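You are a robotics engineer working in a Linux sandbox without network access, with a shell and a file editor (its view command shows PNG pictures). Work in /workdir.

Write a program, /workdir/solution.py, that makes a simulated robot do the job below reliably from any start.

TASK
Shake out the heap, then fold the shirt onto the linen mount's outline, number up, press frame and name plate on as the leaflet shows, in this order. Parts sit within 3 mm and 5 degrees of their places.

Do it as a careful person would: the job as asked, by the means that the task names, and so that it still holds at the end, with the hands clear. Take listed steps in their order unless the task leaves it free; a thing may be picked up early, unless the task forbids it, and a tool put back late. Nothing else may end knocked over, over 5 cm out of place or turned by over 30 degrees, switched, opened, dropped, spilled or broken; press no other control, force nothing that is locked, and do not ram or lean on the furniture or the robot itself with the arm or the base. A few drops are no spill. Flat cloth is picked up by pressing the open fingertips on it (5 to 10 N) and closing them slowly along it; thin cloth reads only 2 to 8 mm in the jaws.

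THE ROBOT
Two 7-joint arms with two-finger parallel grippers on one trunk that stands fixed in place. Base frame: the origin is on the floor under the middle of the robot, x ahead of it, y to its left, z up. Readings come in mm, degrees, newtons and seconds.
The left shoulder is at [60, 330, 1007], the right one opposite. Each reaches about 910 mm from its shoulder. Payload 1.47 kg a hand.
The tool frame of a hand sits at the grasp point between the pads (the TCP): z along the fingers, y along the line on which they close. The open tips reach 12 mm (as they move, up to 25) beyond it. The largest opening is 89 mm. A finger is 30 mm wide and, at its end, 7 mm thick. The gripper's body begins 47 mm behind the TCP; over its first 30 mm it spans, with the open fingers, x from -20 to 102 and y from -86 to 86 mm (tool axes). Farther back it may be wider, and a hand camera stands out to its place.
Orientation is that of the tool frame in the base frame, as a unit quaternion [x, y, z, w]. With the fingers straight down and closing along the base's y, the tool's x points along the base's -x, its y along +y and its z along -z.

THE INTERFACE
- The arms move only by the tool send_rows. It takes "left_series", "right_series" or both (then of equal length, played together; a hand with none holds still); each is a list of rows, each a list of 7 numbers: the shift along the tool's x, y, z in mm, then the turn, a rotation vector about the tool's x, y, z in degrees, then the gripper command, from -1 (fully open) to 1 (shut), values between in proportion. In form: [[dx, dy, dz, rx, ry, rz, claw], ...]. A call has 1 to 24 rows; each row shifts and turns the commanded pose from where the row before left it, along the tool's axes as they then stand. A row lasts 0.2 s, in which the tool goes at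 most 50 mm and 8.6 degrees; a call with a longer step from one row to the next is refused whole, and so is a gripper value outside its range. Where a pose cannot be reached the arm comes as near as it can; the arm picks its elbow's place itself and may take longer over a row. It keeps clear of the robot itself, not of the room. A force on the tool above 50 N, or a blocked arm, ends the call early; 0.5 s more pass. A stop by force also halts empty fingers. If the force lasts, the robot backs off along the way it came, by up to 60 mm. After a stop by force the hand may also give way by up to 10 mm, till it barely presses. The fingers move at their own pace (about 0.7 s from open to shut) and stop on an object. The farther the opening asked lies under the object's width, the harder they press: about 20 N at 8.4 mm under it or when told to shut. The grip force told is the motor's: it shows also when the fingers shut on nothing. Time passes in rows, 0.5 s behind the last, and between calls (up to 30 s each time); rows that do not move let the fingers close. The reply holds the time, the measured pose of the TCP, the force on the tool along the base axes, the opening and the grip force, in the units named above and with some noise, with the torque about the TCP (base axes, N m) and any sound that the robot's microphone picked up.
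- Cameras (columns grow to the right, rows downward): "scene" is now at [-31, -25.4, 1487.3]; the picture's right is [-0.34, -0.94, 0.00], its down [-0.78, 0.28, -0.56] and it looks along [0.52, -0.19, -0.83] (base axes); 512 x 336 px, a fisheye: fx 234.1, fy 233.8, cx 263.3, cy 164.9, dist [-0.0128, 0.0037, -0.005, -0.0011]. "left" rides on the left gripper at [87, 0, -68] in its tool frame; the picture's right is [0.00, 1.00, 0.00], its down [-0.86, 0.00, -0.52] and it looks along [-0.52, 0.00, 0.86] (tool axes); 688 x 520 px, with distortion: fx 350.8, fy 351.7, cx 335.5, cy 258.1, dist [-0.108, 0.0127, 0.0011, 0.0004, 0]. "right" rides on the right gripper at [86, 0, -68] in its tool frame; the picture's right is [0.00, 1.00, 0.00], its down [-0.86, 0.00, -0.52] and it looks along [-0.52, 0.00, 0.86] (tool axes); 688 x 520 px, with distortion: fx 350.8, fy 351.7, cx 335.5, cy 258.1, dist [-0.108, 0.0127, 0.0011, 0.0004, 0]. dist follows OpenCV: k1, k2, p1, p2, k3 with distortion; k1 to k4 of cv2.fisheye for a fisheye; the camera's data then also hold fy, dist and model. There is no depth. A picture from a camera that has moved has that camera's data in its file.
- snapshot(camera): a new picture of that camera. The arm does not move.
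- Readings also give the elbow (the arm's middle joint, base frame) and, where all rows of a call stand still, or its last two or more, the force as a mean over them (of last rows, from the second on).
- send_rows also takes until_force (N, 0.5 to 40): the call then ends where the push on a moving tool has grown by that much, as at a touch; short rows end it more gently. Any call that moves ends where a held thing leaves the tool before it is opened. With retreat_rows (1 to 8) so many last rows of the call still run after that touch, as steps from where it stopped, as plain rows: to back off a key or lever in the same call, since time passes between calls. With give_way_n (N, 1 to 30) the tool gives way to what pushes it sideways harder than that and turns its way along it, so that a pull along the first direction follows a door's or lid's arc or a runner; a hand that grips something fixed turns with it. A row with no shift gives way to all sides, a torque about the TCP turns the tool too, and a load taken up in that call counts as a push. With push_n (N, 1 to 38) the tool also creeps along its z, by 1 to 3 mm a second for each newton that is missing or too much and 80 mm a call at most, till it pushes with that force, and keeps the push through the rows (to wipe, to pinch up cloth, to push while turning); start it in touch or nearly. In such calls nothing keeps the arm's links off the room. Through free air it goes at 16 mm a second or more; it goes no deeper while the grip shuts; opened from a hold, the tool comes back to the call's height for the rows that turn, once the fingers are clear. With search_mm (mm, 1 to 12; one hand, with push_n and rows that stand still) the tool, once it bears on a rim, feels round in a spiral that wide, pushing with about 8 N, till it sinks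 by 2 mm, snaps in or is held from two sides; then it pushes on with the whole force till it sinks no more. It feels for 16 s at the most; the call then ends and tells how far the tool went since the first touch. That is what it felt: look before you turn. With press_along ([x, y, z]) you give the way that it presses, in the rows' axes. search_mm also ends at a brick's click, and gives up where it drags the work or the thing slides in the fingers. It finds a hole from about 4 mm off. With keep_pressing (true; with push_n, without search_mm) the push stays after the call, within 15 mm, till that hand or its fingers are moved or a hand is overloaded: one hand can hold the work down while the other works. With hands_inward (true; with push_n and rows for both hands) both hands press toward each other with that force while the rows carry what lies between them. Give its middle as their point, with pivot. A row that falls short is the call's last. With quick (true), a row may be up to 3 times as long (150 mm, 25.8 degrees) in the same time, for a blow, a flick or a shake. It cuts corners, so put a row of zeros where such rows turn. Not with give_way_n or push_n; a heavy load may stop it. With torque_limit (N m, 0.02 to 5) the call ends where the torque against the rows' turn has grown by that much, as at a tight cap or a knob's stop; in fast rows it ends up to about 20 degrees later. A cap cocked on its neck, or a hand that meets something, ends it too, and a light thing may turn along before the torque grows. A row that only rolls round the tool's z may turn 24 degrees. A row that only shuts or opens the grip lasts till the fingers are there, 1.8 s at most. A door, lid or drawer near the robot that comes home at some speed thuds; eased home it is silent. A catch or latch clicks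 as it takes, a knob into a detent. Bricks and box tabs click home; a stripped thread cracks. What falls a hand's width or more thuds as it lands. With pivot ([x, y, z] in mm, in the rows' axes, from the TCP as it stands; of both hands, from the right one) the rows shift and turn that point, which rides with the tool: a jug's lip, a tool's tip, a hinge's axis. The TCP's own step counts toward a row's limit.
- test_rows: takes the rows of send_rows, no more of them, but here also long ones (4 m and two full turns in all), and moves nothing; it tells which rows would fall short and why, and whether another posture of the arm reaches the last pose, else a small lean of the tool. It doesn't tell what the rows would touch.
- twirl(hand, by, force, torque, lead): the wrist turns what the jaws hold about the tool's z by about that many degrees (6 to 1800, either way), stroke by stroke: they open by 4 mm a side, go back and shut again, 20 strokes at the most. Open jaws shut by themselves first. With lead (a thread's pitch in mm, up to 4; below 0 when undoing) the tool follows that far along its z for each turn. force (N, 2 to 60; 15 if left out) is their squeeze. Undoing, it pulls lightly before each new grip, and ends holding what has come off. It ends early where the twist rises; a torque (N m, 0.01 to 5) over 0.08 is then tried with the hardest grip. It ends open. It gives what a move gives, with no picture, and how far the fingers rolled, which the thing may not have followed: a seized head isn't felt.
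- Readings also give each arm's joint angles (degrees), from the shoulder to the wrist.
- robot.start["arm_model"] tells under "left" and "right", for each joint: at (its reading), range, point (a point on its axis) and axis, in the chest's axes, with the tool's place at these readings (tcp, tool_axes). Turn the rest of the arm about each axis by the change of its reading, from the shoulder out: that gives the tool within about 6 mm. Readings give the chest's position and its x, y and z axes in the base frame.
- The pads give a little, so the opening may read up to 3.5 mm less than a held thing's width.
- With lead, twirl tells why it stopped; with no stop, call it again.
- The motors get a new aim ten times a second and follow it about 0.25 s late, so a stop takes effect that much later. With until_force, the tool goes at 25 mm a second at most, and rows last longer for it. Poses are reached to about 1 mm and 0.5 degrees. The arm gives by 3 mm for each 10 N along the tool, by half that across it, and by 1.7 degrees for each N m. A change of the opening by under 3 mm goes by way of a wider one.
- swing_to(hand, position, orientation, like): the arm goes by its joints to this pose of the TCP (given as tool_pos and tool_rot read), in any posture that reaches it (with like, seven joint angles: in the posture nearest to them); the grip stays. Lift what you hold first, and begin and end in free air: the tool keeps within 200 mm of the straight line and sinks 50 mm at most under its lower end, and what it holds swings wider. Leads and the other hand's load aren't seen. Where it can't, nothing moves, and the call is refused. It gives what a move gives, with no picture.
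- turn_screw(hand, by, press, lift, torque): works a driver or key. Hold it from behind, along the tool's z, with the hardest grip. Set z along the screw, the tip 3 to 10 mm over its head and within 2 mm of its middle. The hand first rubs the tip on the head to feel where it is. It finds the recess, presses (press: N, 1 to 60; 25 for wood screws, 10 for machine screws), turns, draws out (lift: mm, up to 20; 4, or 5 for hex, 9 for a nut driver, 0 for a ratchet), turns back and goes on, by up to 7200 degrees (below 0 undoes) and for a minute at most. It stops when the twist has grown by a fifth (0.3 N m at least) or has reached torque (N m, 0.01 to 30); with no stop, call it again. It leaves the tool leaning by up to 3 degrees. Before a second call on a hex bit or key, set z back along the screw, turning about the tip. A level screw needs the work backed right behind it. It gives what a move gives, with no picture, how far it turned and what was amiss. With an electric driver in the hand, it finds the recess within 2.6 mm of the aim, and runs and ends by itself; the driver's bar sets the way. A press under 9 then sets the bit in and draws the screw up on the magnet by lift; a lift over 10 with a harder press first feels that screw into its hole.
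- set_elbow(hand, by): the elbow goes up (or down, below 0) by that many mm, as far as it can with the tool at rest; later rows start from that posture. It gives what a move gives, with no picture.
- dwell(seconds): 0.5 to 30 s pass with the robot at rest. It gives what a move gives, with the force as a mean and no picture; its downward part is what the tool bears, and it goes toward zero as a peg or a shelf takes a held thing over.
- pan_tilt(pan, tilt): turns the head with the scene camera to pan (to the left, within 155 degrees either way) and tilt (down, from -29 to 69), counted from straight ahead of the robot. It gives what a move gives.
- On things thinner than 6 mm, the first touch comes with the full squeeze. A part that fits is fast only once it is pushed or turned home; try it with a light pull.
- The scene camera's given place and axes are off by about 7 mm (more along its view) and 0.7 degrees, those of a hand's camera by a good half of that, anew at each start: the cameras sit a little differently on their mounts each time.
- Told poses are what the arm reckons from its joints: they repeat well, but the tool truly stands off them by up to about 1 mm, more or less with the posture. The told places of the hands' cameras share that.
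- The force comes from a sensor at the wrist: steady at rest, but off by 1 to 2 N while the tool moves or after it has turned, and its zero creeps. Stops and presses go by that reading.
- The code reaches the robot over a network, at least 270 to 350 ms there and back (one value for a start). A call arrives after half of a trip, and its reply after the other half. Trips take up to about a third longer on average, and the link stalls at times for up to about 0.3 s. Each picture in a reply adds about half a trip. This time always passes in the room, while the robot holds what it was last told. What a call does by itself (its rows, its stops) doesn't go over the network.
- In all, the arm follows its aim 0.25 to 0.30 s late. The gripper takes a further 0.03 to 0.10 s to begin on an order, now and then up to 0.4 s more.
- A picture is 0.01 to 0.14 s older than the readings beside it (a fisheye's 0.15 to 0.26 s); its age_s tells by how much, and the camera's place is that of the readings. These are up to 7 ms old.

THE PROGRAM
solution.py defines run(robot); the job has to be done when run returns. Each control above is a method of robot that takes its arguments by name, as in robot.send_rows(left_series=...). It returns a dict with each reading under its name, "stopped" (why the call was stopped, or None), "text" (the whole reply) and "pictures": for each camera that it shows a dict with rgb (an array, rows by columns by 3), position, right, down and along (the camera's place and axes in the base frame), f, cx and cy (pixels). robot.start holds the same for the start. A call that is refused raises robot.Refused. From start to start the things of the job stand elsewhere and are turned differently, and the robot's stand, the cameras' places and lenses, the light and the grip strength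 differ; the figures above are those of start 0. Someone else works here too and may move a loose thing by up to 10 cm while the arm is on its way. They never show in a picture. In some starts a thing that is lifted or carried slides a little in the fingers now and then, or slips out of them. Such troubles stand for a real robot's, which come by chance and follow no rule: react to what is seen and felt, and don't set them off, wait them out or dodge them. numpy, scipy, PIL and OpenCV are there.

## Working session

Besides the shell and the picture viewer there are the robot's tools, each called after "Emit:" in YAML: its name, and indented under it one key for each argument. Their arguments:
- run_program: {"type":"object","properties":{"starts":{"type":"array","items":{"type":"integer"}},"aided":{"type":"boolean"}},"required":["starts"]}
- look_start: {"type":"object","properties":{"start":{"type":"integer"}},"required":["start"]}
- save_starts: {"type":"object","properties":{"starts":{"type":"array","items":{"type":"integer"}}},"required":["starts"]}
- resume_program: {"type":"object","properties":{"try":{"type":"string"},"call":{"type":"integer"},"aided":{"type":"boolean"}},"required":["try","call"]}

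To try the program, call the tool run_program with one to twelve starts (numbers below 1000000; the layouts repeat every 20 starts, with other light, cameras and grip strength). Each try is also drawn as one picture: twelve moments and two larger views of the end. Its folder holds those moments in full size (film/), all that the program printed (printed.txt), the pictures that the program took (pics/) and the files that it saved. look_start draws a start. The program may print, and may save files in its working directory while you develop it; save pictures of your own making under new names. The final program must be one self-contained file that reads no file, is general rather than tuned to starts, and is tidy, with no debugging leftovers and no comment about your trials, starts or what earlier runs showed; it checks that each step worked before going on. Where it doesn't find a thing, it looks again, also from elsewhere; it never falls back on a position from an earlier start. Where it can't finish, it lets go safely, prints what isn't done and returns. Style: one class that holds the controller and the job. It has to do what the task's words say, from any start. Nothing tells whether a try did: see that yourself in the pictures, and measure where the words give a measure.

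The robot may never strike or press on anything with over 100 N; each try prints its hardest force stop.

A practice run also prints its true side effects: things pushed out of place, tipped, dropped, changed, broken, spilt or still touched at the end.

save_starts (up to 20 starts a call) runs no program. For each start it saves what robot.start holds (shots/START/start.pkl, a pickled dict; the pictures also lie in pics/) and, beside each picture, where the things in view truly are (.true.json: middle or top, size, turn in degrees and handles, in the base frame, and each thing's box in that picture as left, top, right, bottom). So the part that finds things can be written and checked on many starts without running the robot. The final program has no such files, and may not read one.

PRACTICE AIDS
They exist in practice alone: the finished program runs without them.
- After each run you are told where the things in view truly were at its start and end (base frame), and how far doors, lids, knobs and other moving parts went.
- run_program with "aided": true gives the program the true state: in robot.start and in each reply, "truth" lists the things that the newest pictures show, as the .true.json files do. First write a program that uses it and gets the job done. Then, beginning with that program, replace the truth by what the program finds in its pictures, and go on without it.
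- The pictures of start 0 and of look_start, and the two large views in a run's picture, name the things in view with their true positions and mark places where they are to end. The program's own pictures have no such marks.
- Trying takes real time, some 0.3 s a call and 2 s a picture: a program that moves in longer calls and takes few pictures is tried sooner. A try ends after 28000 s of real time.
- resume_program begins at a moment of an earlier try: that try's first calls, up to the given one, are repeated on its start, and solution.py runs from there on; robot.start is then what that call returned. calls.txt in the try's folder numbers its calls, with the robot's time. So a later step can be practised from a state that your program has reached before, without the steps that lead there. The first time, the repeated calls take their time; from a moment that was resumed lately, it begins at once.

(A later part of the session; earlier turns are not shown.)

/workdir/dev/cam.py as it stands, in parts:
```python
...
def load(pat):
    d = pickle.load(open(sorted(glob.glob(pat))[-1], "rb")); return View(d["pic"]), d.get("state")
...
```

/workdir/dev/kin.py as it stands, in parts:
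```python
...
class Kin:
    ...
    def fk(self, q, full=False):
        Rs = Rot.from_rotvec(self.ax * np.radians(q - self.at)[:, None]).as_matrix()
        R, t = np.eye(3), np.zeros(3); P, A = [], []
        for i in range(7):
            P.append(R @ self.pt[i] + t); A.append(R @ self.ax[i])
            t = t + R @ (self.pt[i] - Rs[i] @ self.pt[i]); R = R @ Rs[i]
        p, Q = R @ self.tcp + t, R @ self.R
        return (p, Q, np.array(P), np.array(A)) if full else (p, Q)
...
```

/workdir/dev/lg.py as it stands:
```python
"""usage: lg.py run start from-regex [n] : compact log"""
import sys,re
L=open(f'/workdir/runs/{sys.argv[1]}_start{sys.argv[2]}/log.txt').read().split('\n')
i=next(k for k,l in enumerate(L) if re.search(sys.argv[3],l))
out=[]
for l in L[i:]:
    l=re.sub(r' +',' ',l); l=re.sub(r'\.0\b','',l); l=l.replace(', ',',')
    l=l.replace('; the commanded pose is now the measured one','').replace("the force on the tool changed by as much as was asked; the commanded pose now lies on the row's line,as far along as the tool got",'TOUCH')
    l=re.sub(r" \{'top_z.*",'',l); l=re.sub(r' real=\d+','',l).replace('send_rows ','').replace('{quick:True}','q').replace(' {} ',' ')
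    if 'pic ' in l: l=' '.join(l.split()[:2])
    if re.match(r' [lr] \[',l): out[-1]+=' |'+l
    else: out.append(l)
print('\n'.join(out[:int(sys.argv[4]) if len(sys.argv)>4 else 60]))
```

View /workdir/runs/013_start16/film.png

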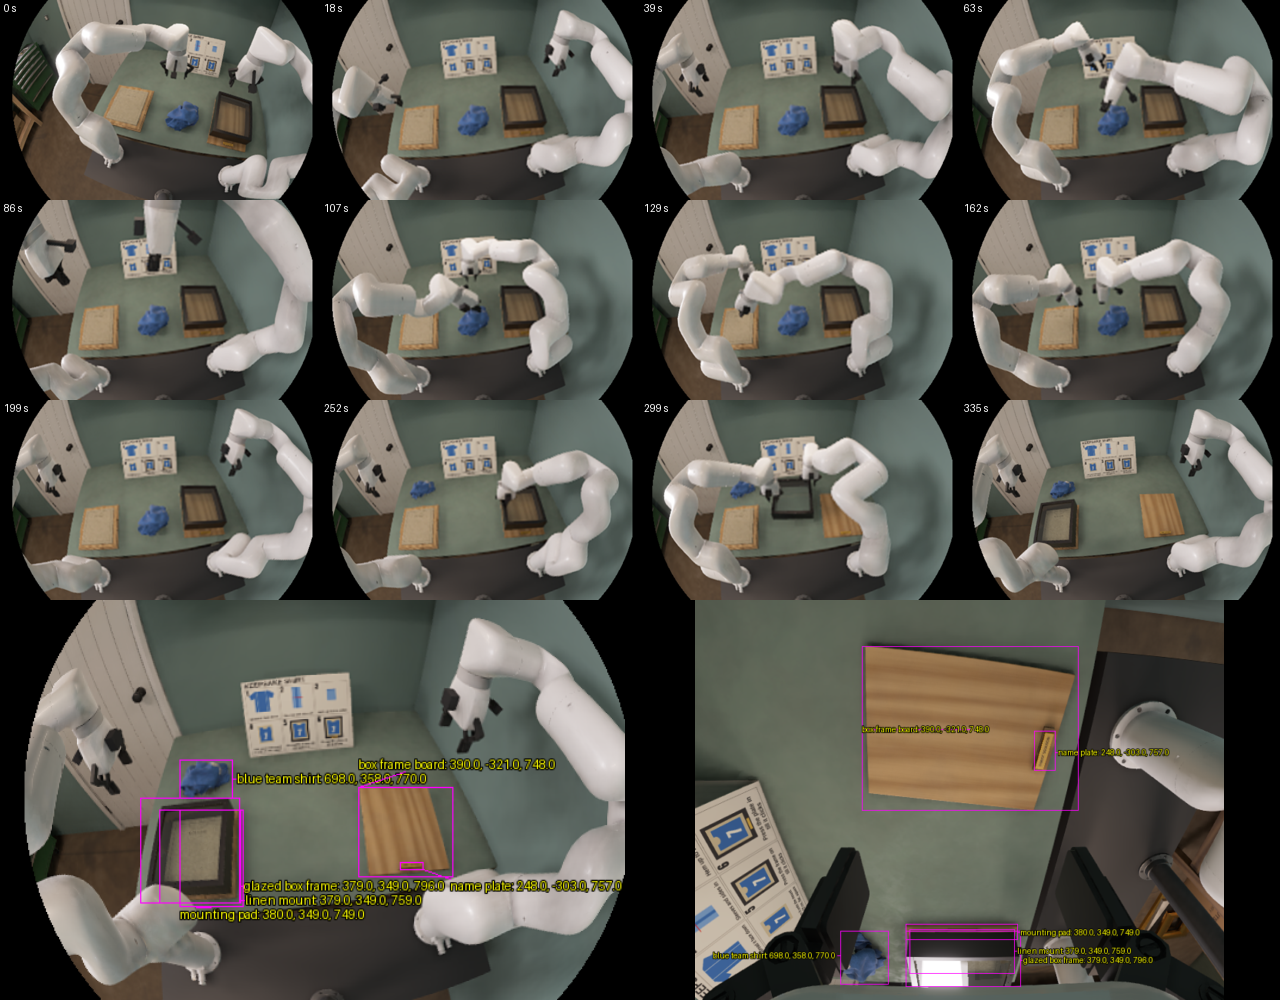

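```bash
cd /workdir; grep -n -B12 "leant" runs/012_start16/log.txt | cut -c1-240; echo; grep -n "swing" runs/013_start0/log.txt | head -30; sed -n 1,60p runs/013_start0/log.txt | cut -c1-220
```

```text
27-         r [358, -336, 1148] h0 l-18 e[0.1, 0.0, -0.5] F[0.1, -0.3, 0.2] g88.7/0 q[26, -50, -14, 131, -16, 81, 15] el[-108, -428, 1233]
28-      pic p014_search_r [[451, -11, 742], [397, -17, 741], [345, 83, 741], [441, -94, 741], [296, 8, 744]] {'top_z': 838.0, 'lies_open': 0.2}
29-  < search = [418.0, -334.0, -9.0]
30-  > calibrate(right,[418.0, -334.0, -9.0],823.0,(292.0,252.0),dark_to_light) 
31-      #15 send_rows 8 {quick:True} t=31.1 real=49
32-         r [418, -272, 1162] h-90 l-18 e[0.0, -0.2, 0.4] F[-0.2, -0.3, 0.6] g88.7/0 q[2, -16, 15, 102, -13, 99, 105] el[26, -318, 1302]
33-      pic p016_calibrate_r [[451, -11, 742], [397, -17, 741], [345, 83, 741], [441, -94, 741], [296, 8, 744]] {'top_z': 838.0, 'lies_open': 0.2}
34-      #17 send_rows 7 {quick:True} t=34.0 real=55
35-         r [358, -324, 1051] h-10 l-18 e[0.4, -0.2, -0.4] F[-0.3, -0.1, 0.2] g88.7/0 q[22, -54, -12, 149, -18, 68, 28] el[-126, -417, 1223]
36-      pic p018_calibrate_r [[451, -11, 742], [397, -17, 741], [345, 83, 741], [441, -94, 741], [296, 8, 744]] {'top_z': 838.0, 'lies_open': 0.2}
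37-      #19 send_rows 7 {quick:True} t=37.1 real=59
38-         r [384, -373, 1106] h70 l-18 e[-13.0, 19.4, -25.4] F[-0.2, -0.5, 0.3] g88.7/0 q[40, -52, -35, 130, -18, 80, -30] el[-77, -483, 1222]
39:         TEXT the right forearm leant on something, up to 39 N | stops so far: 1 | stopped in row 5 (right hand): the arm was blocked (forearm on something outside); the commanded pose is now the measured one

3:  > swing(left) 
4:      #1 swing_to 0 {hand:left,position:(400.0,400.0,1120.0)} t=5.3 real=4
5:  > swing(right) 
6:      #2 swing_to 0 {hand:right,position:(400.0,-400.0,1120.0)} t=8.0 real=7
141:  > swing(right) 
142:      #42 swing_to 0 {hand:right,position:(400.0,-447.2,1220.0)} t=133.1 real=185
307:   > swing(right) 
308:      #87 swing_to 0 {hand:right,position:(400.0,-447.2,1120.0)} t=274.4 real=491
453:   > swing(right) 
454:      #124 swing_to 0 {hand:right,position:(400.0,-447.2,1120.0)} t=368.1 real=616
> run() 
 > survey() 
  > swing(left) 
      #1 swing_to 0 {hand:left,position:(400.0,400.0,1120.0)} t=5.3 real=4
  > swing(right) 
      #2 swing_to 0 {hand:right,position:(400.0,-400.0,1120.0)} t=8.0 real=7
      #3 pan_tilt 0 {pan:-8,tilt:52} t=9.5 real=8
  > calibrate(left,(mount,(253.0,213.0),<lambda>,16.0,0.0),27.0,((400,250),(400,100),(400,400))) 
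   > locate((mount,(253.0,213.0),<lambda>,16.0,0.0),27.0,((400,250),(400,100),(400,400)),left) 
      #4 send_rows 8 {quick:True} t=12.0 real=10
         l [338, 250, 1075] h0 l-18 r0 e[0.1, -0.1, -0.1] F[-0.9, -0.8, -0.1] g89.0/0 q[29, -53, -5, 145, -12, 72, 28] el[-115, 431, 1225]
         r [400, -401, 1119] h-90 l0 r0 e[0.2, -0.9, -0.9] F[0.5, 0.1, -0.3] g89.0/0 q[2, -25, -10, 115, -4, 89, 83] el[-15, -341, 1295]
      pic p005_calibrate_l [[329, -101, 742], [383, -95, 741], [435, -195, 741], [339, -18, 741], [484, -119, 744]] {'top_z': 838.0, 'lies_open': 0.2}
   < locate = ([382.7, 252.6, 0.1],33.9)
      #6 send_rows 3 {quick:True} t=15.5 real=24
         l [323, 267, 1095] h-13 l-18 r0 e[-0.1, -0.1, -0.2] F[-0.8, -0.8, -0.1] g89.0/0 q[34, -58, -11, 144, -13, 77, 14] el[-120, 461, 1204]
         r [400, -400, 1120] h-90 l0 r0 e[0.3, 0.1, 0.0] F[0.3, 0.2, -0.2] g89.0/0 q[2, -25, -10, 115, -4, 89, 83] el[-15, -341, 1295]
      pic p007_calibrate_l [[329, -101, 742], [383, -95, 741], [435, -195, 741], [339, -18, 741], [484, -119, 744]] {'top_z': 838.0, 'lies_open': 0.2}
      #8 send_rows 6 {quick:True} t=18.9 real=30
         l [344, 204, 1025] h52 l-18 r0 e[0.1, -0.1, -0.1] F[-0.6, -0.7, 0.1] g89.0/0 q[13, -37, 18, 141, -7, 72, 82] el[-78, 345, 1270]
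         r [399, -400, 1120] h-90 l0 r0 e[-0.9, 0.4, 0.2] F[0.3, 0.3, -0.5] g89.0/0 q[2, -25, -10, 116, -4, 89, 83] el[-18, -341, 1294]
      pic p009_calibrate_l [[329, -101, 742], [383, -95, 741], [435, -195, 741], [339, -18, 741], [484, -119, 744]] {'top_z': 838.0, 'lies_open': 0.2}
      #10 send_rows 6 {quick:True} t=22.3 real=36
         l [410, 198, 1066] h117 l-18 r0 e[-0.2, 0.3, 0.5] F[-0.4, -0.3, 0.2] g89.0/0 q[-6, -10, 31, 109, -6, 93, 140] el[55, 302, 1303]
         r [400, -400, 1120] h-90 l0 r0 e[0.2, -0.4, -0.1] F[0.1, 0.3, -0.5] g89.0/0 q[2, -24, -10, 115, -4, 89, 83] el[-14, -341, 1295]
      pic p011_calibrate_l [[329, -101, 742], [383, -95, 741], [435, -195, 741], [339, -18, 741], [484, -119, 744]] {'top_z': 838.0, 'lies_open': 0.2}
  < calibrate = [380.3, 250.5, 0.2]
  > calibrate(right,(frame,(291.0,251.0),<lambda>,16.0,0.1),83.0,((410,-439.5),(410,-309.5),(410,-569.5))) 
   > locate((frame,(291.0,251.0),<lambda>,16.0,0.1),83.0,((410,-439.5),(410,-309.5),(410,-569.5)),right) 
      #12 send_rows 8 {quick:True} t=26.3 real=45
         l [400, 400, 1120] h90 l0 r0 e[-0.4, 0.2, 0.4] F[-0.7, -0.3, 0.1] g89.0/0 q[-10, -24, -1, 115, 0, 89, 79] el[-12, 318, 1296]
         r [349, -439, 1131] h0 l-18 r0 e[0.6, 0.4, -0.1] F[0.4, 0.2, -0.5] g89.0/0 q[20, -54, -25, 132, -20, 81, 1] el[-128, -422, 1219]
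      pic p013_calibrate_r [[329, -101, 742], [383, -95, 741], [435, -195, 741], [339, -18, 741], [484, -119, 744]] {'top_z': 838.0, 'lies_open': 0.2}
   < locate = ([406.0, -465.8, -2.3],74.0)
      #14 send_rows 4 {quick:True} t=29.8 real=53
         l [401, 400, 1120] h90 l0 r0 e[0.7, -0.3, 0.4] F[-0.6, -0.7, 0.1] g89.0/0 q[-10, -24, -1, 115, 0, 89, 79] el[-11, 318, 1296]
         r [348, -443, 1152] h-21 l-18 r0 e[-0.2, 0.4, 0.5] F[0.3, 0.4, -0.6] g89.0/0 q[13, -49, -18, 128, -20, 82, 20] el[-121, -389, 1236]
      pic p015_calibrate_r [[329, -101, 742], [383, -95, 741], [435, -195, 741], [339, -18, 741], [484, -119, 744]] {'top_z': 838.0, 'lies_open': 0.2}
      #16 send_rows 6 {quick:True} t=33.4 real=60
         l [400, 400, 1120] h90 l0 r0 e[-0.5, -0.1, -0.3] F[-0.5, -0.5, 0.2] g89.0/0 q[-10, -24, -1, 116, 0, 89, 79] el[-12, 318, 1296]
         r [402, -405, 1081] h-86 l-18 r0 e[-0.1, -0.6, -0.1] F[0.4, 0.4, -0.4] g89.0/0 q[-4, -28, 3, 126, -17, 80, 88] el[-29, -322, 1291]
      pic p017_calibrate_r [[329, -101, 742], [383, -95, 741], [435, -195, 741], [339, -18, 741], [484, -119, 744]] {'top_z': 838.0, 'lies_open': 0.2}
      #18 send_rows 6 {quick:True} t=37.0 real=67
         l [400, 400, 1120] h90 l0 r0 e[0.0, -0.3, -0.1] F[-0.5, -0.7, 0.1] g89.0/0 q[-10, -24, -1, 115, 0, 89, 79] el[-12, 318, 1296]
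         r [460, -437, 1122] h-151 l-18 r0 e[-0.1, -0.5, 0.1] F[0.0, 0.5, -0.5] g89.0/0 q[-14, 0, 6, 90, -11, 104, 142] el[115, -338, 1299]
      pic p019_calibrate_r [[329, -101, 742], [383, -95, 741], [435, -195, 741], [339, -18, 741], [484, -119, 744]] {'top_z': 838.0, 'lies_open': 0.2}
  < calibrate = [413.5, -460.9, -2.4]
None
 > park() 
      #20 send_rows 4 {quick:True} t=40.3 real=75
         l [399, 352, 1220] h90 l0 r0 e[-1.1, -0.3, 0.1] F[-0.5, -0.7, 0.0] g89.0/0 q[-9, -20, 4, 94, 1, 105, 84] el[13, 319, 1301]
         r [400, -448, 1219] h-90 l0 r0 e[0.2, -0.4, -0.7] F[0.5, 0.2, -1.2] g89.0/0 q[-12, -16, -5, 91, -1, 105, 72] el[30, -329, 1303]
 > hang_by_hem([600.0, 40.6],[600.0, -229.4]) 
  > pinch_pair([600.0, 40.6],[600.0, -229.4]) 
   > pinch({left:[600.0, 40.6],right:[600.0, -229.4]},{left:90.0,right:-90.0},40.0,0.0) 
      #21 send_rows 10 {quick:True} t=43.2 real=78
         l [599, 40, 872] h90 l0 r0 e[-0.6, -0.7, 1.4] F[-0.3, -0.4, 0.3] g40.0/0 q[12, 34, 20, 88, -13, 60, 126] el[257, 268, 1222]
         r [600, -228, 871] h-90 l0 r0 e[-0.2, 1.5, 0.9] F[0.3, -0.1, -0.6] g40.0/0 q[2, 21, 10, 106, -4, 53, 104] el[213, -316, 1262]
      #22 send_rows 7 {} t=46.3 real=81
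         l [600, 41, 871] h90 l0 r0 e[0.4, 0.2, 0.1] F[-0.4, -0.6, 0.1] g0.0/16 q[12, 34, 20, 88, -13, 60, 126] el[257, 268, 1221]
```

```bash
cd /workdir; python3 - <<'E'
import sys,pickle,numpy as np
sys.path.insert(0,'dev')
from kin import Kin
s=pickle.load(open('shots/0/start.pkl','rb'))
k=Kin(s,'right')
p,Q,P,A=k.fk(np.zeros(7),True)
np.set_printoptions(precision=1,suppress=True)
print(p);print(P);print(A)
p,Q,P,A=k.fk(np.array([51,-56,-24,131,-31,88,36.]),True)
print(p);print(P)
E
python3 dev/lg.py 013 5 '> fit_plate' 60 | grep -v true | cut -c1-260
```

```text
[ -40.8 -330.1 1889.3]
[[  60.  -330.  1006.9]
 [  60.  -330.  1006.9]
 [  60.1 -330.  1299.9]
 [ 112.5 -330.  1299.9]
 [  35.1 -330.  1642.5]
 [  35.1 -330.  1642.5]
 [ -40.9 -330.1 1739.5]]
[[ 0.  0.  1.]
 [-0.  1.  0.]
 [ 0. -0.  1.]
 [-0.  1.  0.]
 [ 0. -0.  1.]
 [-0.  1.  0.]
 [ 0. -0.  1.]]
[ 360.3 -327.8 1134.6]
[[  60.  -330.  1006.9]
 [  60.  -330.  1006.9]
 [ -92.7 -518.7 1170.7]
 [ -59.3 -511.4 1210.5]
 [ 224.6 -360.5 1351.8]
 [ 224.6 -360.5 1351.8]
 [ 315.5 -323.2 1277.4]]
 > fit_plate() 
 > find_plate() 
 #89 8 q t=274.5 | l [400,321,1120] h90 l0 r0 e[0.3,0,-0.4] F[1.9,-1.3,1.3] g88.9/0 q[-8,-26,7,116,3,90,88] el[-18,312,1294] | r [306,-574,960] h-183 l-18 r0 e[0.1,0.7,0.3] F[-0.8,-0.2,0.1] g88.9/0 q[-20,-12,-17,129,-14,78,152] el[45,-341,1304]
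pic p090_find_plate_r
 < find_plate = 751
 > pick_plate(right,751) 
 #91 23 q t=281.7 | l [400,320,1121] h90 l0 r0 e[-0.2,-0.6,0.7] F[2.2,-1.5,1.4] g88.9/0 q[-8,-26,7,116,3,89,88] el[-21,311,1293] | r [243,-572,839] h99 l-30 r0 e[-0.2,-0.3,-0.6] F[-0.3,0.6,-0.1] g43.1/0 q[39,-87,-82,131,-54,102,-105] el[-136,-553,1031]
 > see_plate(right,763,25) 
pic p092_see_plate_r
 < see_plate = [242.9,-571.7,9.9]
 #93 4 t=284.8 | r [243,-572,800] h100 l-30 r0 e[0.1,-0.3,0.3] F[-0.4,0.3,-0.1] g35.6/0 q[39,-88,-88,132,-58,100,-107] el[-136,-554,1021]
 #94 13 {until_force:2.5} t=287.4 | r [243,-572,780] h100 l-30 r0 e[0.2,-0.5,17.9] F[0.3,-0.3,0.5] g35.6/0 q[39,-89,-91,132,-61,99,-107] el[-135,-555,1010]
 TEXT stopped in row 9 (right hand): TOUCH
 #95 7 t=290 | r [243,-572,783] h100 l-30 r-0 e[-0.1,-0.2,-0.2] F[0.4,-0.1,-0.2] g18/28 q[39,-89,-90,132,-61,99,-107] el[-135,-554,1011]
 #96 24 t=295.7 | r [294,-22,880] h90 l-30 r0 e[-2.1,1.1,-0.5] F[0,0,-0.8] g16.1/28 q[120,-88,-80,154,-82,62,4] el[252,-557,1029]
 #97 6 t=297.7 | r [293,149,879] h90 l-30 r0 e[-2.5,0.5,-1.4] F[-0.2,-0.3,-0.6] g16.1/28 q[159,-81,-86,128,-90,60,20] el[348,-386,1056]
 > seat_plate(right,[245.6,148.8,0.1]) 
 #98 6 t=299.7 | r [243,149,878] h90 l-30 r0 e[-2.4,0.1,-0.4] F[0.2,0.1,-0.7] g16.1/28 q[160,-80,-85,133,-92,59,28] el[348,-377,1065]
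 > see_plate(right,858.5,20) 
pic p099_see_plate_r
 < see_plate = [243.4,148.7,-0.9]
 #100 5 t=302.5 | r [247,149,868] h91 l-30 r0 e[-0.4,0.1,1.6] F[-0.6,-1.5,3.1] g16.1/28 q[160,-80,-87,133,-93,58,26] el[349,-378,1060]
 #101 3 {push_n:12,search_mm:5,press_along:(-0.5,0,0.9)} t=309.3 | r [243,147,861] h91 l-30 r0 e[-4.4,-1.5,-5.5] F[0,0.1,0.6] g16.1/28 q[160,-79,-88,134,-94,57,28] el[348,-378,1064]
 TEXT the right tool went since the first touch: [-4.4,-1.6,-5.5] | heard: snap | stopped in row 3 (right hand): it sank and bears again,or is held from two sides
 #102 9 t=313.7 | r [243,147,877] h91 l-30 r0 e[-0.1,-0.1,-0.4] F[-0.1,0.2,-0.2] g0/23 q[160,-78,-86,134,-92,58,27] el[347,-379,1071]
 #103 5 t=315.5 | r [244,148,923] h91 l-30 r0 e[0.2,0.1,0.5] F[0,0.3,-0.3] g60.5/0 q[160,-76,-79,132,-85,61,26] el[343,-380,1085]
 > see_plate(right,838,20) 
pic p104_see_plate_r
 < see_plate = [243.8,146,0.5]
 > open_up((right)) 
 > park() 
 #105 16 q t=321.6 | l [400,321,1120] h90 l0 r0 e[0.2,0.3,-0.3] F[2.5,-0.8,1.3] g88.9/0 q[-8,-26,7,116,3,90,88] el[-18,312,1294] | r [403,-477,1120] h-90 l0 r0 e[3.2,2.2,0.1] F[-0.2,-0.3,0.1] g88.9/0 q[80,-64,-48,106,-49,118,116] el[58,-582,1166]
 > swing(right) 
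 #106 swing_to 0 {hand:right,position:(400,-478.9,1120)} t=324.2
RESULT None
```

```bash
cd /workdir; python3 dev/lg.py 013 2 '> fit_plate' 90 | grep -v "true box\|true glazed\|true linen" | sed 's/| l \[[^|]*| r/| r/' | cut -c1-230; grep -n "left the tool" runs/013_start*/log.txt | cut -c1-200
```

```text
 > fit_plate() 
 > find_plate() 
 #112 8 q t=322.2 | r [308,-433,959] h-163 l-18 r0 e[-0,0.8,-0.3] F[1.1,-0.6,-2] g88.9/0 q[-13,-26,-2,142,-10,80,152] el[-22,-312,1293]
pic p113_find_plate_r
 true name plate [250,-451,757] -2 0 [751,763]
 < find_plate = 751
 > pick_plate(right,751) 
 #114 21 q t=329 | r [248,-452,840] h87 l-30 r0 e[0.6,-0.4,0.2] F[0.3,-1.2,-1.3] g43.9/0 q[28,-95,-81,153,-54,95,-82] el[-173,-514,991]
 > see_plate(right,763,25) 
pic p115_see_plate_r
 true name plate [250,-451,757] -2 0 [751,763]
 < see_plate = [248.3,-453.1,-2.5]
 #116 4 t=331.9 | r [248,-453,800] h87 l-30 r0 e[-0.2,-0.1,-0.2] F[0,-0.7,-1.2] g35.1/0 q[27,-94,-89,154,-61,92,-84] el[-176,-510,987]
 #117 13 {until_force:2.5} t=334.6 | r [248,-453,780] h87 l-30 r0 e[-0.4,-0.2,17.8] F[0.2,0.2,0.9] g35.1/0 q[26,-95,-93,155,-65,90,-86] el[-178,-506,980]
 TEXT stopped in row 9 (right hand): TOUCH
 #118 7 t=337.2 | r [248,-454,783] h88 l-30 r1 e[0.5,-0.2,-0.3] F[-0.3,0.1,0] g17.9/22 q[26,-95,-93,155,-64,90,-86] el[-178,-506,981]
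 #119 24 t=343.1 | r [292,106,881] h90 l-30 r0 e[-1.6,0.5,0.6] F[0,-0.2,-1] g16.1/22 q[151,-91,-81,136,-93,68,18] el[341,-427,1010]
 #120 5 t=344.9 | r [292,234,880] h90 l-30 r0 e[-1.4,-14.4,-0.5] F[0.1,-0.1,-0.8] g16.1/21 q[175,-79,-89,112,-89,58,20] el[351,-301,1063]
 TEXT right hand out of reach,approached as far as the arm can: row 5 (row 5: joint 1 at its end (1 is at the shoulder); short by 14 mm and 0 degrees)
 > seat_plate(right,[243.6,248.2,0.4]) 
 #121 6 t=345.9 | r [292,234,881] h90 l-30 r0 e[48.5,-14.3,2] F[0,0.2,-0.8] g16.1/22 q[175,-79,-89,112,-89,58,20] el[351,-301,1063]
 TEXT right hand out of reach,approached as far as the arm can: row 1 (row 1: joint 1 at its end (1 is at the shoulder); short by 18 mm and 1 degrees)
 ! seat_plate: a place was out of reach
 ! fit_plate: a place was out of reach
 > set_down() 
 #122 22 {until_force:5} t=348.2 | r [293,233,858] h90 l-30 r-1 e[0.5,-0.7,106.8] F[0.1,-0.1,-0.4] g16.1/22 q[175,-85,-89,113,-94,61,20] el[355,-301,1034]
 TEXT stopped in row 6 (right hand): TOUCH
 > open_up((left,right)) 
 #123 7 t=351.6 | r [292,233,970] h90 l-30 r-1 e[-1.1,0.2,0.1] F[0.4,-0.1,-0.1] g44.7/0 q[175,-72,-81,108,-78,63,17] el[339,-301,1107]
 > park() 
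 #124 11 q t=355.4 | r [400,-444,1120] h-90 l0 r0 e[-0.3,1.9,0.5] F[0,0,0.5] g88.4/0 q[82,-64,-47,108,-47,116,121] el[63,-581,1166]
 > swing(right) 
 #125 swing_to 0 {hand:right,position:(400,-446.4,1120)} t=358.9
 > fit_plate() 
 > find_plate() 
 #126 5 q t=361.5 | r [400,-446,1120] h-90 l0 r0 e[-0.3,-0,0.3] F[0.2,0.3,0.5] g88.4/0 q[3,-24,-16,114,-6,89,78] el[-10,-348,1296]
pic p127_find_plate_l
 true name plate [293,235,826] 0 0 [821,832]
 < find_plate = 832
 > pick_plate(left,832) 
 #128 17 q t=367.7 | r [400,-447,1120] h-90 l0 r0 e[0.1,-0.8,-0.2] F[0.1,0.4,0.6] g88.4/0 q[3,-23,-17,113,-6,89,78] el[-7,-348,1296]
 > see_plate(left,844,25) 
pic p129_see_plate_l
 true name plate [293,235,826] 0 0 [821,832]
 < see_plate = [292.2,235.4,0.7]
 #130 4 t=370.9 | l [292,236,881] h-89 l-30 r0 e[0.1,0.8,0.3] F[0,-0.1,-0.1] g35.9/0 q[45,-63,-57,171,-24,52,-66] el[-85,537,1164]
 #131 13 {until_force:2.5} t=374.3 | l [293,236,849] h-89 l-30 r0 e[0.7,0.3,6.1] F[0.3,-0.1,0.7] g36.4/0 q[46,-57,-64,173,-27,45,-70] el[-67,532,1185]
 TEXT stopped in row 13 (left hand): TOUCH
 #132 7 t=377.2 | l [292,236,852] h-89 l-30 r0 e[-0.4,0.1,0.2] F[0.1,0,0] g16.1/22 q[46,-58,-63,173,-27,46,-70] el[-70,533,1183]
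 #133 5 t=379.1 | l [294,248,880] h-90 l-30 r0 e[0.2,-0.3,-0.2] F[0.2,0.2,-0.4] g16.1/22 q[44,-63,-58,170,-24,54,-70] el[-90,534,1163]
 > seat_plate(left,[243.6,248.2,0.4]) 
 #134 6 t=381.6 | l [244,248,879] h-90 l-30 r0 e[-0.1,-0.1,0.4] F[0.2,0,0.1] g0/17 q[30,-77,-52,178,-23,66,-70] el[-162,504,1103]
 TEXT stopped in row 6 (left hand): the held thing left the tool
 ! seat_plate: stopped in row 6 (left hand): the held thing left the tool
 ! fit_plate: stopped in row 6 (left hand): the held thing left the tool
 > set_down() 
 > open_up((left,right)) 
 #135 6 t=384.5 | r [400,-447,1120] h-90 l0 r0 e[0,0,0] F[-0.2,0.5,0.6] g44.7/0 q[3,-23,-16,113,-6,89,78] el[-7,-348,1296]
 > park() 
 #136 11 q t=387.5 | r [400,-446,1120] h-90 l0 r0 e[0.1,0.3,0] F[0.1,0.6,0.5] g88.9/0 q[3,-23,-16,114,-6,89,78] el[-9,-348,1296]
 > fit_plate() 
 > find_plate() 
 #137 5 q t=389.4 | r [400,-446,1120] h-90 l0 r0 e[-0.1,-0,-0.2] F[0.1,0.3,0.5] g88.9/0 q[3,-23,-16,114,-6,89,78] el[-9,-348,1296]
pic p138_find_plate_l
 true name plate [293,248,826] 9 180 [821,832]
 < find_plate = 832
 > pick_plate(left,832) 
 #139 17 q t=395.5 | r [400,-446,1120] h-90 l0 r0 e[0,0.1,-0.1] F[-0.1,0.4,0.7] g88.9/0 q[3,-23,-16,114,-6,89,78] el[-9,-348,1296]
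 > see_plate(left,844,25) 
pic p140_see_plate_l
 true name plate [293,248,826] 9 180 [821,832]
 < see_plate = [292,248.4,8.9]
runs/013_start1/log.txt:142:         TEXT stopped in row 12 (right hand): the held thing left the tool; the commanded pose is now the measured one
runs/013_start1/log.txt:143:  ! fit_frame: stopped in row 12 (right hand): the held thing left the tool; the commanded pose is now the measured one
runs/013_start2/log.txt:282:         TEXT stopped in row 19 (right hand): the held thing left the tool; the commanded pose is now the measured one
runs/013_start2/log.txt:283:  ! fit_frame: stopped in row 19 (right hand): the held thing left the tool; the commanded pose is now the measured one
runs/013_start2/log.txt:491:         TEXT stopped in row 6 (left hand): the held thing left the tool; the commanded pose is now the measured one
runs/013_start2/log.txt:492:   ! seat_plate: stopped in row 6 (left hand): the held thing left the tool; the commanded pose is now the measured one
runs/013_start2/log.txt:493:  ! fit_plate: stopped in row 6 (left hand): the held thing left the tool; the commanded pose is now the measured one
runs/013_start7/log.txt:342:         TEXT stopped in row 11 (right hand): the held thing left the tool; the commanded pose is now the measured one
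runs/013_start7/log.txt:343:  ! fit_plate: stopped in row 11 (right hand): the held thing left the tool; the commanded pose is now the measured one
```

```bash
cd /workdir; for s in 1 2; do echo == $s; python3 dev/lg.py 013 $s '> fit_frame' 80 | grep -v "true box\|true name\|true linen" | sed 's/ el\[[^]]*\]//g; s/ e\[[^]]*\]//g' | cut -c1-230 | awk '/fit_plate/{exit}1' | head -64; done
```

```text
== 1
 > fit_frame() 
 > find_frame() 
 > locate((frame,(291,251),<lambda>,16,0.1),83,([414.4,-472.2,-0.4],(400,-451.5),(400,-626.5),(400,-276.5),(400,-101.5),(400,73.5),(400,248.5))) 
 #30 8 q t=75.5 | l [400,344,1120] h90 l0 r0 F[0,-0.2,-0.3] g88.3/0 q[-22,-27,15,116,6,90,81] | r [353,-472,1131] h0 l-18 r0 F[-1,0.4,0.6] g88.8/0 q[10,-48,-25,130,-16,78,-9]
pic p031_find_frame_r
 true glazed box frame [415,-471,787] 0 0 [751,823]
 < locate = ([415.1,-472.3,-0.3],83.4)
 > draw_frame() 
 > grip_rails({right:(0,116.5)}) 
 #32 6 q t=79.4 | l [399,345,1120] h90 l0 r0 F[0.2,0,-0.1] g88.3/0 q[-22,-27,15,116,6,90,80] | r [415,-354,859] h-0 l0 r0 F[-0.8,0.2,1] g44.9/0 q[19,-13,-24,149,-7,44,2]
 #33 12 {until_force:3} t=82.3 | r [416,-355,835] h-0 l0 r0 F[-0.4,-0.1,0.3] g44.9/0 q[20,-9,-24,150,-6,38,1]
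 TEXT stopped in row 10 (right hand): TOUCH
 #34 1 t=83.5 | r [416,-356,835] h-0 l0 r0 F[-0.2,0.2,-0.1] g44.9/0 q[20,-9,-24,151,-6,38,1]
 #35 6 t=85.8 | r [416,-355,837] h-0 l0 r0 F[-0.3,3,2.3] g17.9/25 q[20,-9,-24,150,-6,39,1]
 < grip_rails = {right:835.4}
 #36 24 t=91.5 | r [416,-40,840] h-0 l0 r0 F[-0.6,0,-3] g17.9/25 q[38,9,1,129,0,42,39]
 #37 3 t=93 | r [417,4,839] h-0 l0 r0 F[-0.4,-0.5,-3.5] g17.9/25 q[41,14,2,122,-1,44,44]
 #38 9 {until_force:5} t=95.2 | r [417,4,828] h-0 l0 r0 F[-0.1,0.9,-2] g17.9/25 q[41,15,2,123,-1,42,44]
 TEXT stopped in row 7 (right hand): TOUCH
 > open_up({right:(0,116.5)}) 
 > find_frame() 
 > locate((frame,(291,251),<lambda>,16,0.1),72,([417.2,-111.5,-0.3],(400,-101.5),(400,-276.5),(400,73.5),(400,-451.5),(400,248.5),(400,-626.5))) 
 #39 16 q t=99.8 | l [354,-111,1120] h0 l-18 r0 F[1,-0.3,-0.3] g88.3/0 q[6,7,61,91,-23,79,70] | r [397,-457,1118] h-90 l0 r0 F[0.3,0.1,-0.6] g88.8/0 q[7,-24,-21,114,-8,89,78]
pic p040_find_frame_l
 true glazed box frame [416,-113,776] 0 0 [740,812]
 < locate = ([417.9,-114.8,0.2],74.4)
 > grip_rails({left:[-60,116.5],right:[60,-116.5]}) 
 #41 10 q t=104.5 | l [357,1,850] h0 l0 r0 F[0.9,0.6,0.2] g44.9/0 q[-1,8,49,132,-8,44,54] | r [478,-232,849] h0 l0 r0 F[-0.2,0,0] g44.9/0 q[31,3,-17,135,1,43,13]
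 #42 12 {until_force:3} t=107.6 | l [357,1,824] h0 l0 r0 F[-0.2,0.1,0.5] g44.4/0 q[1,12,47,133,-13,40,58]
 TEXT stopped in row 11 (left hand): TOUCH
 #43 1 t=108.7 | l [358,2,824] h0 l0 r0 F[-0.6,-0.3,-0.4] g44.9/0 q[1,12,47,133,-13,40,58]
 #44 12 {until_force:3} t=111.7 | r [478,-232,824] h0 l0 r0 F[-0.5,-0.3,0.8] g44.9/0 q[30,6,-17,136,2,38,12]
 TEXT stopped in row 10 (right hand): TOUCH
 #45 1 t=112.8 | r [479,-232,824] h0 l0 r0 F[-0.2,0.3,0] g44.9/0 q[30,6,-17,136,3,38,11]
 #46 6 t=115.5 | l [358,3,826] h0 l0 r0 F[0.3,2.9,2.6] g17.9/25 q[1,11,47,133,-13,40,57] | r [478,-231,826] h0 l0 r0 F[-0.7,-1.2,3.4] g17.9/25 q[30,6,-17,136,2,38,12]
 < grip_rails = {left:824.6,right:824.4}
 #47 21 t=118.7 | l [346,109,908] h0 l0 r0 F[-0.6,-0.3,-3] g19.6/25 q[-1,-21,38,144,15,54,26] | r [467,-121,908] h0 l0 r0 F[-0.4,0.8,0.2] g0/20 q[36,2,-9,125,0,53,27]
 TEXT stopped in row 12 (right hand): the held thing left the tool
 ! fit_frame: stopped in row 12 (right hand): the held thing left the tool
 > set_down() 
 #48 22 {until_force:5} t=122.4 | l [346,107,849] h0 l-0 r-1 F[-0.4,0.5,-3.4] g18.4/24 q[-2,-12,41,148,12,42,28]
 TEXT stopped in row 12 (left hand): TOUCH
 > open_up((left,right)) 
 #49 7 t=125.3 | l [346,108,970] h-0 l-0 r-0 F[-0.1,-0.1,-0.3] g45.3/0 q[0,-25,34,137,15,66,25] | r [468,-123,970] h0 l0 r-0 F[0,-0.1,-0.4] g44.9/0 q[36,-2,-8,119,0,63,27]
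 > park() 
 #50 6 q t=128.2 | l [400,343,1120] h90 l0 r0 F[-0.6,-0.1,0.1] g88.8/0 q[-31,-28,21,116,9,90,78] | r [399,-457,1120] h-90 l0 r0 F[0.2,0.2,-0.4] g88.8/0 q[8,-24,-22,113,-9,89,78]
 > fit_frame() 
 > find_frame() 
 > locate((frame,(291,251),<lambda>,16,0.1),74.4,([417.9,-114.8,0.2],(400,-101.5),(400,-276.5),(400,73.5),(400,-451.5),(400,248.5),(400,-626.5))) 
 #51 8 q t=131.5 | l [358,-115,1122] h0 l-18 r0 F[0.2,-0.1,0.4] g88.8/0 q[-1,12,72,89,-29,82,73] | r [399,-456,1120] h-90 l0 r0 F[0.2,-0.2,-0.1] g88.8/0 q[8,-24,-22,113,-8,89,78]
pic p052_find_frame_l
 true glazed box frame [402,-8,785] 0 4 [740,830]
 #53 4 q t=135.2 | l [341,-10,1124] h0 l-18 r0 F[0.2,-0.1,-0.2] g88.8/0 q[-4,-26,48,111,7,74,42] | r [400,-455,1120] h-90 l0 r0 F[0.3,0,-0.2] g88.8/0 q[8,-23,-21,113,-9,89,79]
pic p054_find_frame_l
 true glazed box frame [402,-8,785] 0 4 [740,830]
 < locate = ([403.8,-7.8,-0.7],85.6)
 > grip_rails({left:[-60,116.5],right:[60,-116.5]}) 
 #55 9 q t=139.6 | l [346,110,861] h-1 l0 r0 F[0.1,-0.1,0.1] g45.3/0 q[-1,-14,39,148,13,44,27] | r [462,-124,862] h-1 l0 r0 F[0.1,-0.1,0.2] g44.9/0 q[33,5,-6,130,1,46,27]
 #56 12 {until_force:3} t=142.3 | l [346,110,840] h-1 l0 r0 F[0.3,0.6,1] g45.3/0 q[-2,-11,40,149,11,40,29]
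 TEXT stopped in row 9 (left hand): TOUCH
 #57 1 t=143.3 | l [346,109,840] h-1 l0 r0 F[0.6,0.3,0.5] g45.3/0 q[-2,-11,41,149,11,40,29]
 #58 12 {until_force:3} t=146.6 | r [462,-124,827] h-1 l0 r0 F[-0.1,-0.1,0] g44.9/0 q[33,9,-6,131,2,40,26]
 ! grip_rails: the frame is not where it was seen
 ! fit_frame: the frame is not where it was seen
== 2
 > fit_frame() 
 > find_frame() 
 > locate((frame,(291,251),<lambda>,16,0.1),83,([422.2,-459.1,-2.3],(400,-450.8),(400,-625.8),(400,-275.8),(400,-100.8),(400,74.2),(400,249.2))) 
 #64 8 q t=209.8 | l [400,353,1120] h90 l0 r0 F[0.2,-0.1,-0.2] g88.9/0 q[-10,-26,5,116,2,89,84] | r [362,-460,1131] h0 l-18 r0 F[-1.9,1.3,1.9] g88.9/0 q[2,-45,-19,130,-9,76,-13]
pic p065_find_frame_r
 true glazed box frame [424,-459,787] -2 0 [751,823]
 < locate = ([421.9,-459,-2.4],83.4)
 > draw_frame() 
 > grip_rails({right:(0,116.5)}) 
 #66 6 q t=213.3 | l [400,353,1120] h90 l0 r0 F[0.6,-0.1,-0.3] g88.9/0 q[-10,-26,5,116,2,89,84] | r [427,-344,859] h-2 l0 r0 F[-1.8,1.5,2.1] g44.7/0 q[8,-10,-10,147,-3,43,2]
 #67 12 {until_force:3} t=216.2 | r [427,-344,835] h-2 l0 r0 F[-0.1,-0.3,0.7] g44.7/0 q[8,-6,-10,148,-2,38,2]
 TEXT stopped in row 10 (right hand): TOUCH
 #68 1 t=217.2 | r [427,-342,835] h-2 l0 r0 F[0.1,-0.2,0.2] g44.7/0 q[8,-6,-10,148,-2,38,2]
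 #69 6 t=219.7 | r [427,-342,836] h-2 l0 r0 F[-1,-0.3,4] g17.9/22 q[8,-7,-10,148,-2,38,2]
 < grip_rails = {right:835.3}
 #70 24 t=225.3 | r [440,-23,841] h-2 l0 r0 F[0.6,0.2,-2.9] g17.9/22 q[28,13,11,123,-3,44,43]
 #71 2 t=226.6 | r [440,6,841] h-2 l0 r0 F[-0.3,-0.4,-3.3] g17.9/22 q[30,17,11,118,-4,46,47]
 #72 9 {until_force:5} t=228.8 | r [440,5,829] h-2 l0 r0 F[0,0.6,-1.4] g17.9/22 q[31,18,11,118,-5,44,47]
 TEXT stopped in row 7 (right hand): TOUCH
 > open_up({right:(0,116.5)}) 
 > find_frame() 
 > locate((frame,(291,251),<lambda>,16,0.1),72,([436.3,-110.8,-2.4],(400,-100.8),(400,-275.8),(400,74.2),(400,-450.8),(400,249.2),(400,-625.8))) 
 #73 16 q t=233.1 | l [373,-111,1120] h0 l-18 r0 F[0.6,-0.1,0] g88.9/0 q[19,7,46,90,-22,78,67] | r [398,-448,1117] h-90 l0 r0 F[0.6,-0.4,-0.4] g88.9/0 q[-1,-23,-14,114,-5,88,76]
pic p074_find_frame_l
 true glazed box frame [438,-112,776] -2 0 [740,812]
 < locate = ([438.3,-112.3,-2],73.5)
 > grip_rails({left:[-60,116.5],right:[60,-116.5]}) 
 #75 9 q t=237.4 | l [382,6,849] h-2 l0 r0 F[0.3,-0.3,0.2] g45.2/0 q[10,9,35,129,-7,44,48] | r [496,-231,850] h-2 l0 r0 F[0.1,-0.2,0.4] g45.2/0 q[20,6,-7,132,1,43,14]
 #76 12 {until_force:3} t=240.4 | l [382,5,824] h-2 l0 r0 F[0.1,0.7,0.8] g45.2/0 q[11,12,34,130,-11,40,51]
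 TEXT stopped in row 10 (left hand): TOUCH
 #77 1 t=241.4 | l [382,7,824] h-2 l0 r0 F[-0.1,0.3,0] g45.2/0 q[11,12,34,130,-10,40,51]
 #78 12 {until_force:3} t=244.4 | r [496,-231,824] h-2 l0 r0 F[-0.2,-0.1,0.9] g45.2/0 q[19,9,-6,133,2,39,14]
 TEXT stopped in row 11 (right hand): TOUCH
 #79 1 t=245.5 | r [494,-231,824] h-2 l0 r0 F[0,0.2,0.3] g45.2/0 q[19,8,-6,133,2,38,14]
 #80 6 t=247.9 | l [383,7,825] h-2 l0 r0 F[-1.1,3.1,4.3] g17.9/22 q[11,12,34,130,-11,41,51] | r [495,-231,826] h-2 l0 r0 F[1.8,-1.7,2.6] g17.9/22 q[19,8,-6,133,1,39,14]
 < grip_rails = {left:824.1,right:824}
 #81 21 t=252.5 | l [334,270,904] h0 l0 r0 F[-0.7,1,-3.1] g20/22 q[1,-34,11,158,7,57,6] | r [450,41,910] h0 l0 r0 F[-1.6,2.1,-0.1] g0/18 q[36,16,8,106,-2,58,44]
 TEXT stopped in row 19 (right hand): the held thing left the tool
 ! fit_frame: stopped in row 19 (right hand): the held thing left the tool
 > set_down() 
 #82 22 {until_force:5} t=254.8 | l [335,270,878] h-0 l0 r-0 F[0,-0.2,-2.8] g19.2/20 q[1,-31,12,160,8,51,6]
 TEXT stopped in row 6 (left hand): TOUCH
 > open_up((left,right)) 
 #83 6 t=257.5 | l [334,269,970] h-0 l0 r-0 F[0,0,-0.1] g44.7/0 q[1,-39,9,150,7,70,6] | r [453,36,971] h0 l0 r-0 F[-0.1,0.2,0.3] g44.7/0 q[35,13,8,101,-2,67,44]
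 > park() 
 #84 6 q t=260.4 | l [399,354,1121] h90 l0 r0 F[-0.1,0.2,-0.2] g88.9/0 q[-26,-27,16,116,7,90,78] | r [399,-449,1120] h-90 l0 r0 F[0.3,-0.2,-0.6] g88.4/0 q[4,-24,-18,114,-7,89,78]
 > fit_frame() 
 > find_frame() 
 > locate((frame,(291,251),<lambda>,16,0.1),73.5,([438.3,-112.3,-2],(400,-100.8),(400,-275.8),(400,74.2),(400,-450.8),(400,249.2),(400,-625.8))) 
 #85 8 q t=263.7 | l [374,-112,1123] h0 l-18 r0 F[-0.1,-0.2,-0.1] g88.9/0 q[5,10,63,88,-26,80,70] | r [398,-450,1121] h-90 l0 r0 F[0.3,0,-0.7] g88.4/0 q[4,-24,-18,114,-7,89,78]
pic p086_find_frame_l
 true glazed box frame [394,165,801] 0 3 [756,846]
 #87 3 t=266.9 | l [338,-100,1123] h0 l-18 r0 F[0,0.2,0] g88.9/0 q[0,0,64,95,-16,78,67] | r [400,-447,1120] h-90 l0 r0 F[0.4,-0.1,-0.7] g88.4/0 q[4,-24,-17,114,-7,89,78]
pic p088_find_frame_l
 true glazed box frame [394,165,801] 0 3 [756,846]
 #89 8 q t=271.1 | l [400,354,1119] h90 l0 r0 F[0,-0.1,-0.1] g88.9/0 q[-27,-27,17,116,8,90,78] | r [338,-275,1122] h0 l-18 r0 F[-0.2,0,0] g88.4/0 q[31,-52,-9,136,-15,80,25]
pic p090_find_frame_r
 true glazed box frame [394,165,801] 0 3 [756,846]
 #91 8 q t=275.4 | l [338,73,1122] h0 l-18 r0 F[0.1,-0.2,0] g88.9/0 q[6,-36,31,123,8,74,33] | r [399,-447,1120] h-90 l0 r0 F[0.5,-0.1,-0.6] g88.4/0 q[2,-23,-17,114,-6,89,78]
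pic p092_find_frame_l
 true glazed box frame [394,165,801] 0 3 [756,846]
 #93 8 q t=279.5 | l [399,354,1120] h90 l0 r0 F[0.2,0.2,-0.2] g88.9/0 q[-26,-27,16,116,7,90,78] | r [338,-451,1121] h0 l-18 r0 F[0.1,0.4,0] g88.4/0 q[22,-58,-27,134,-24,82,2]
pic p094_find_frame_r
 true glazed box frame [394,165,801] 0 3 [756,846]
```

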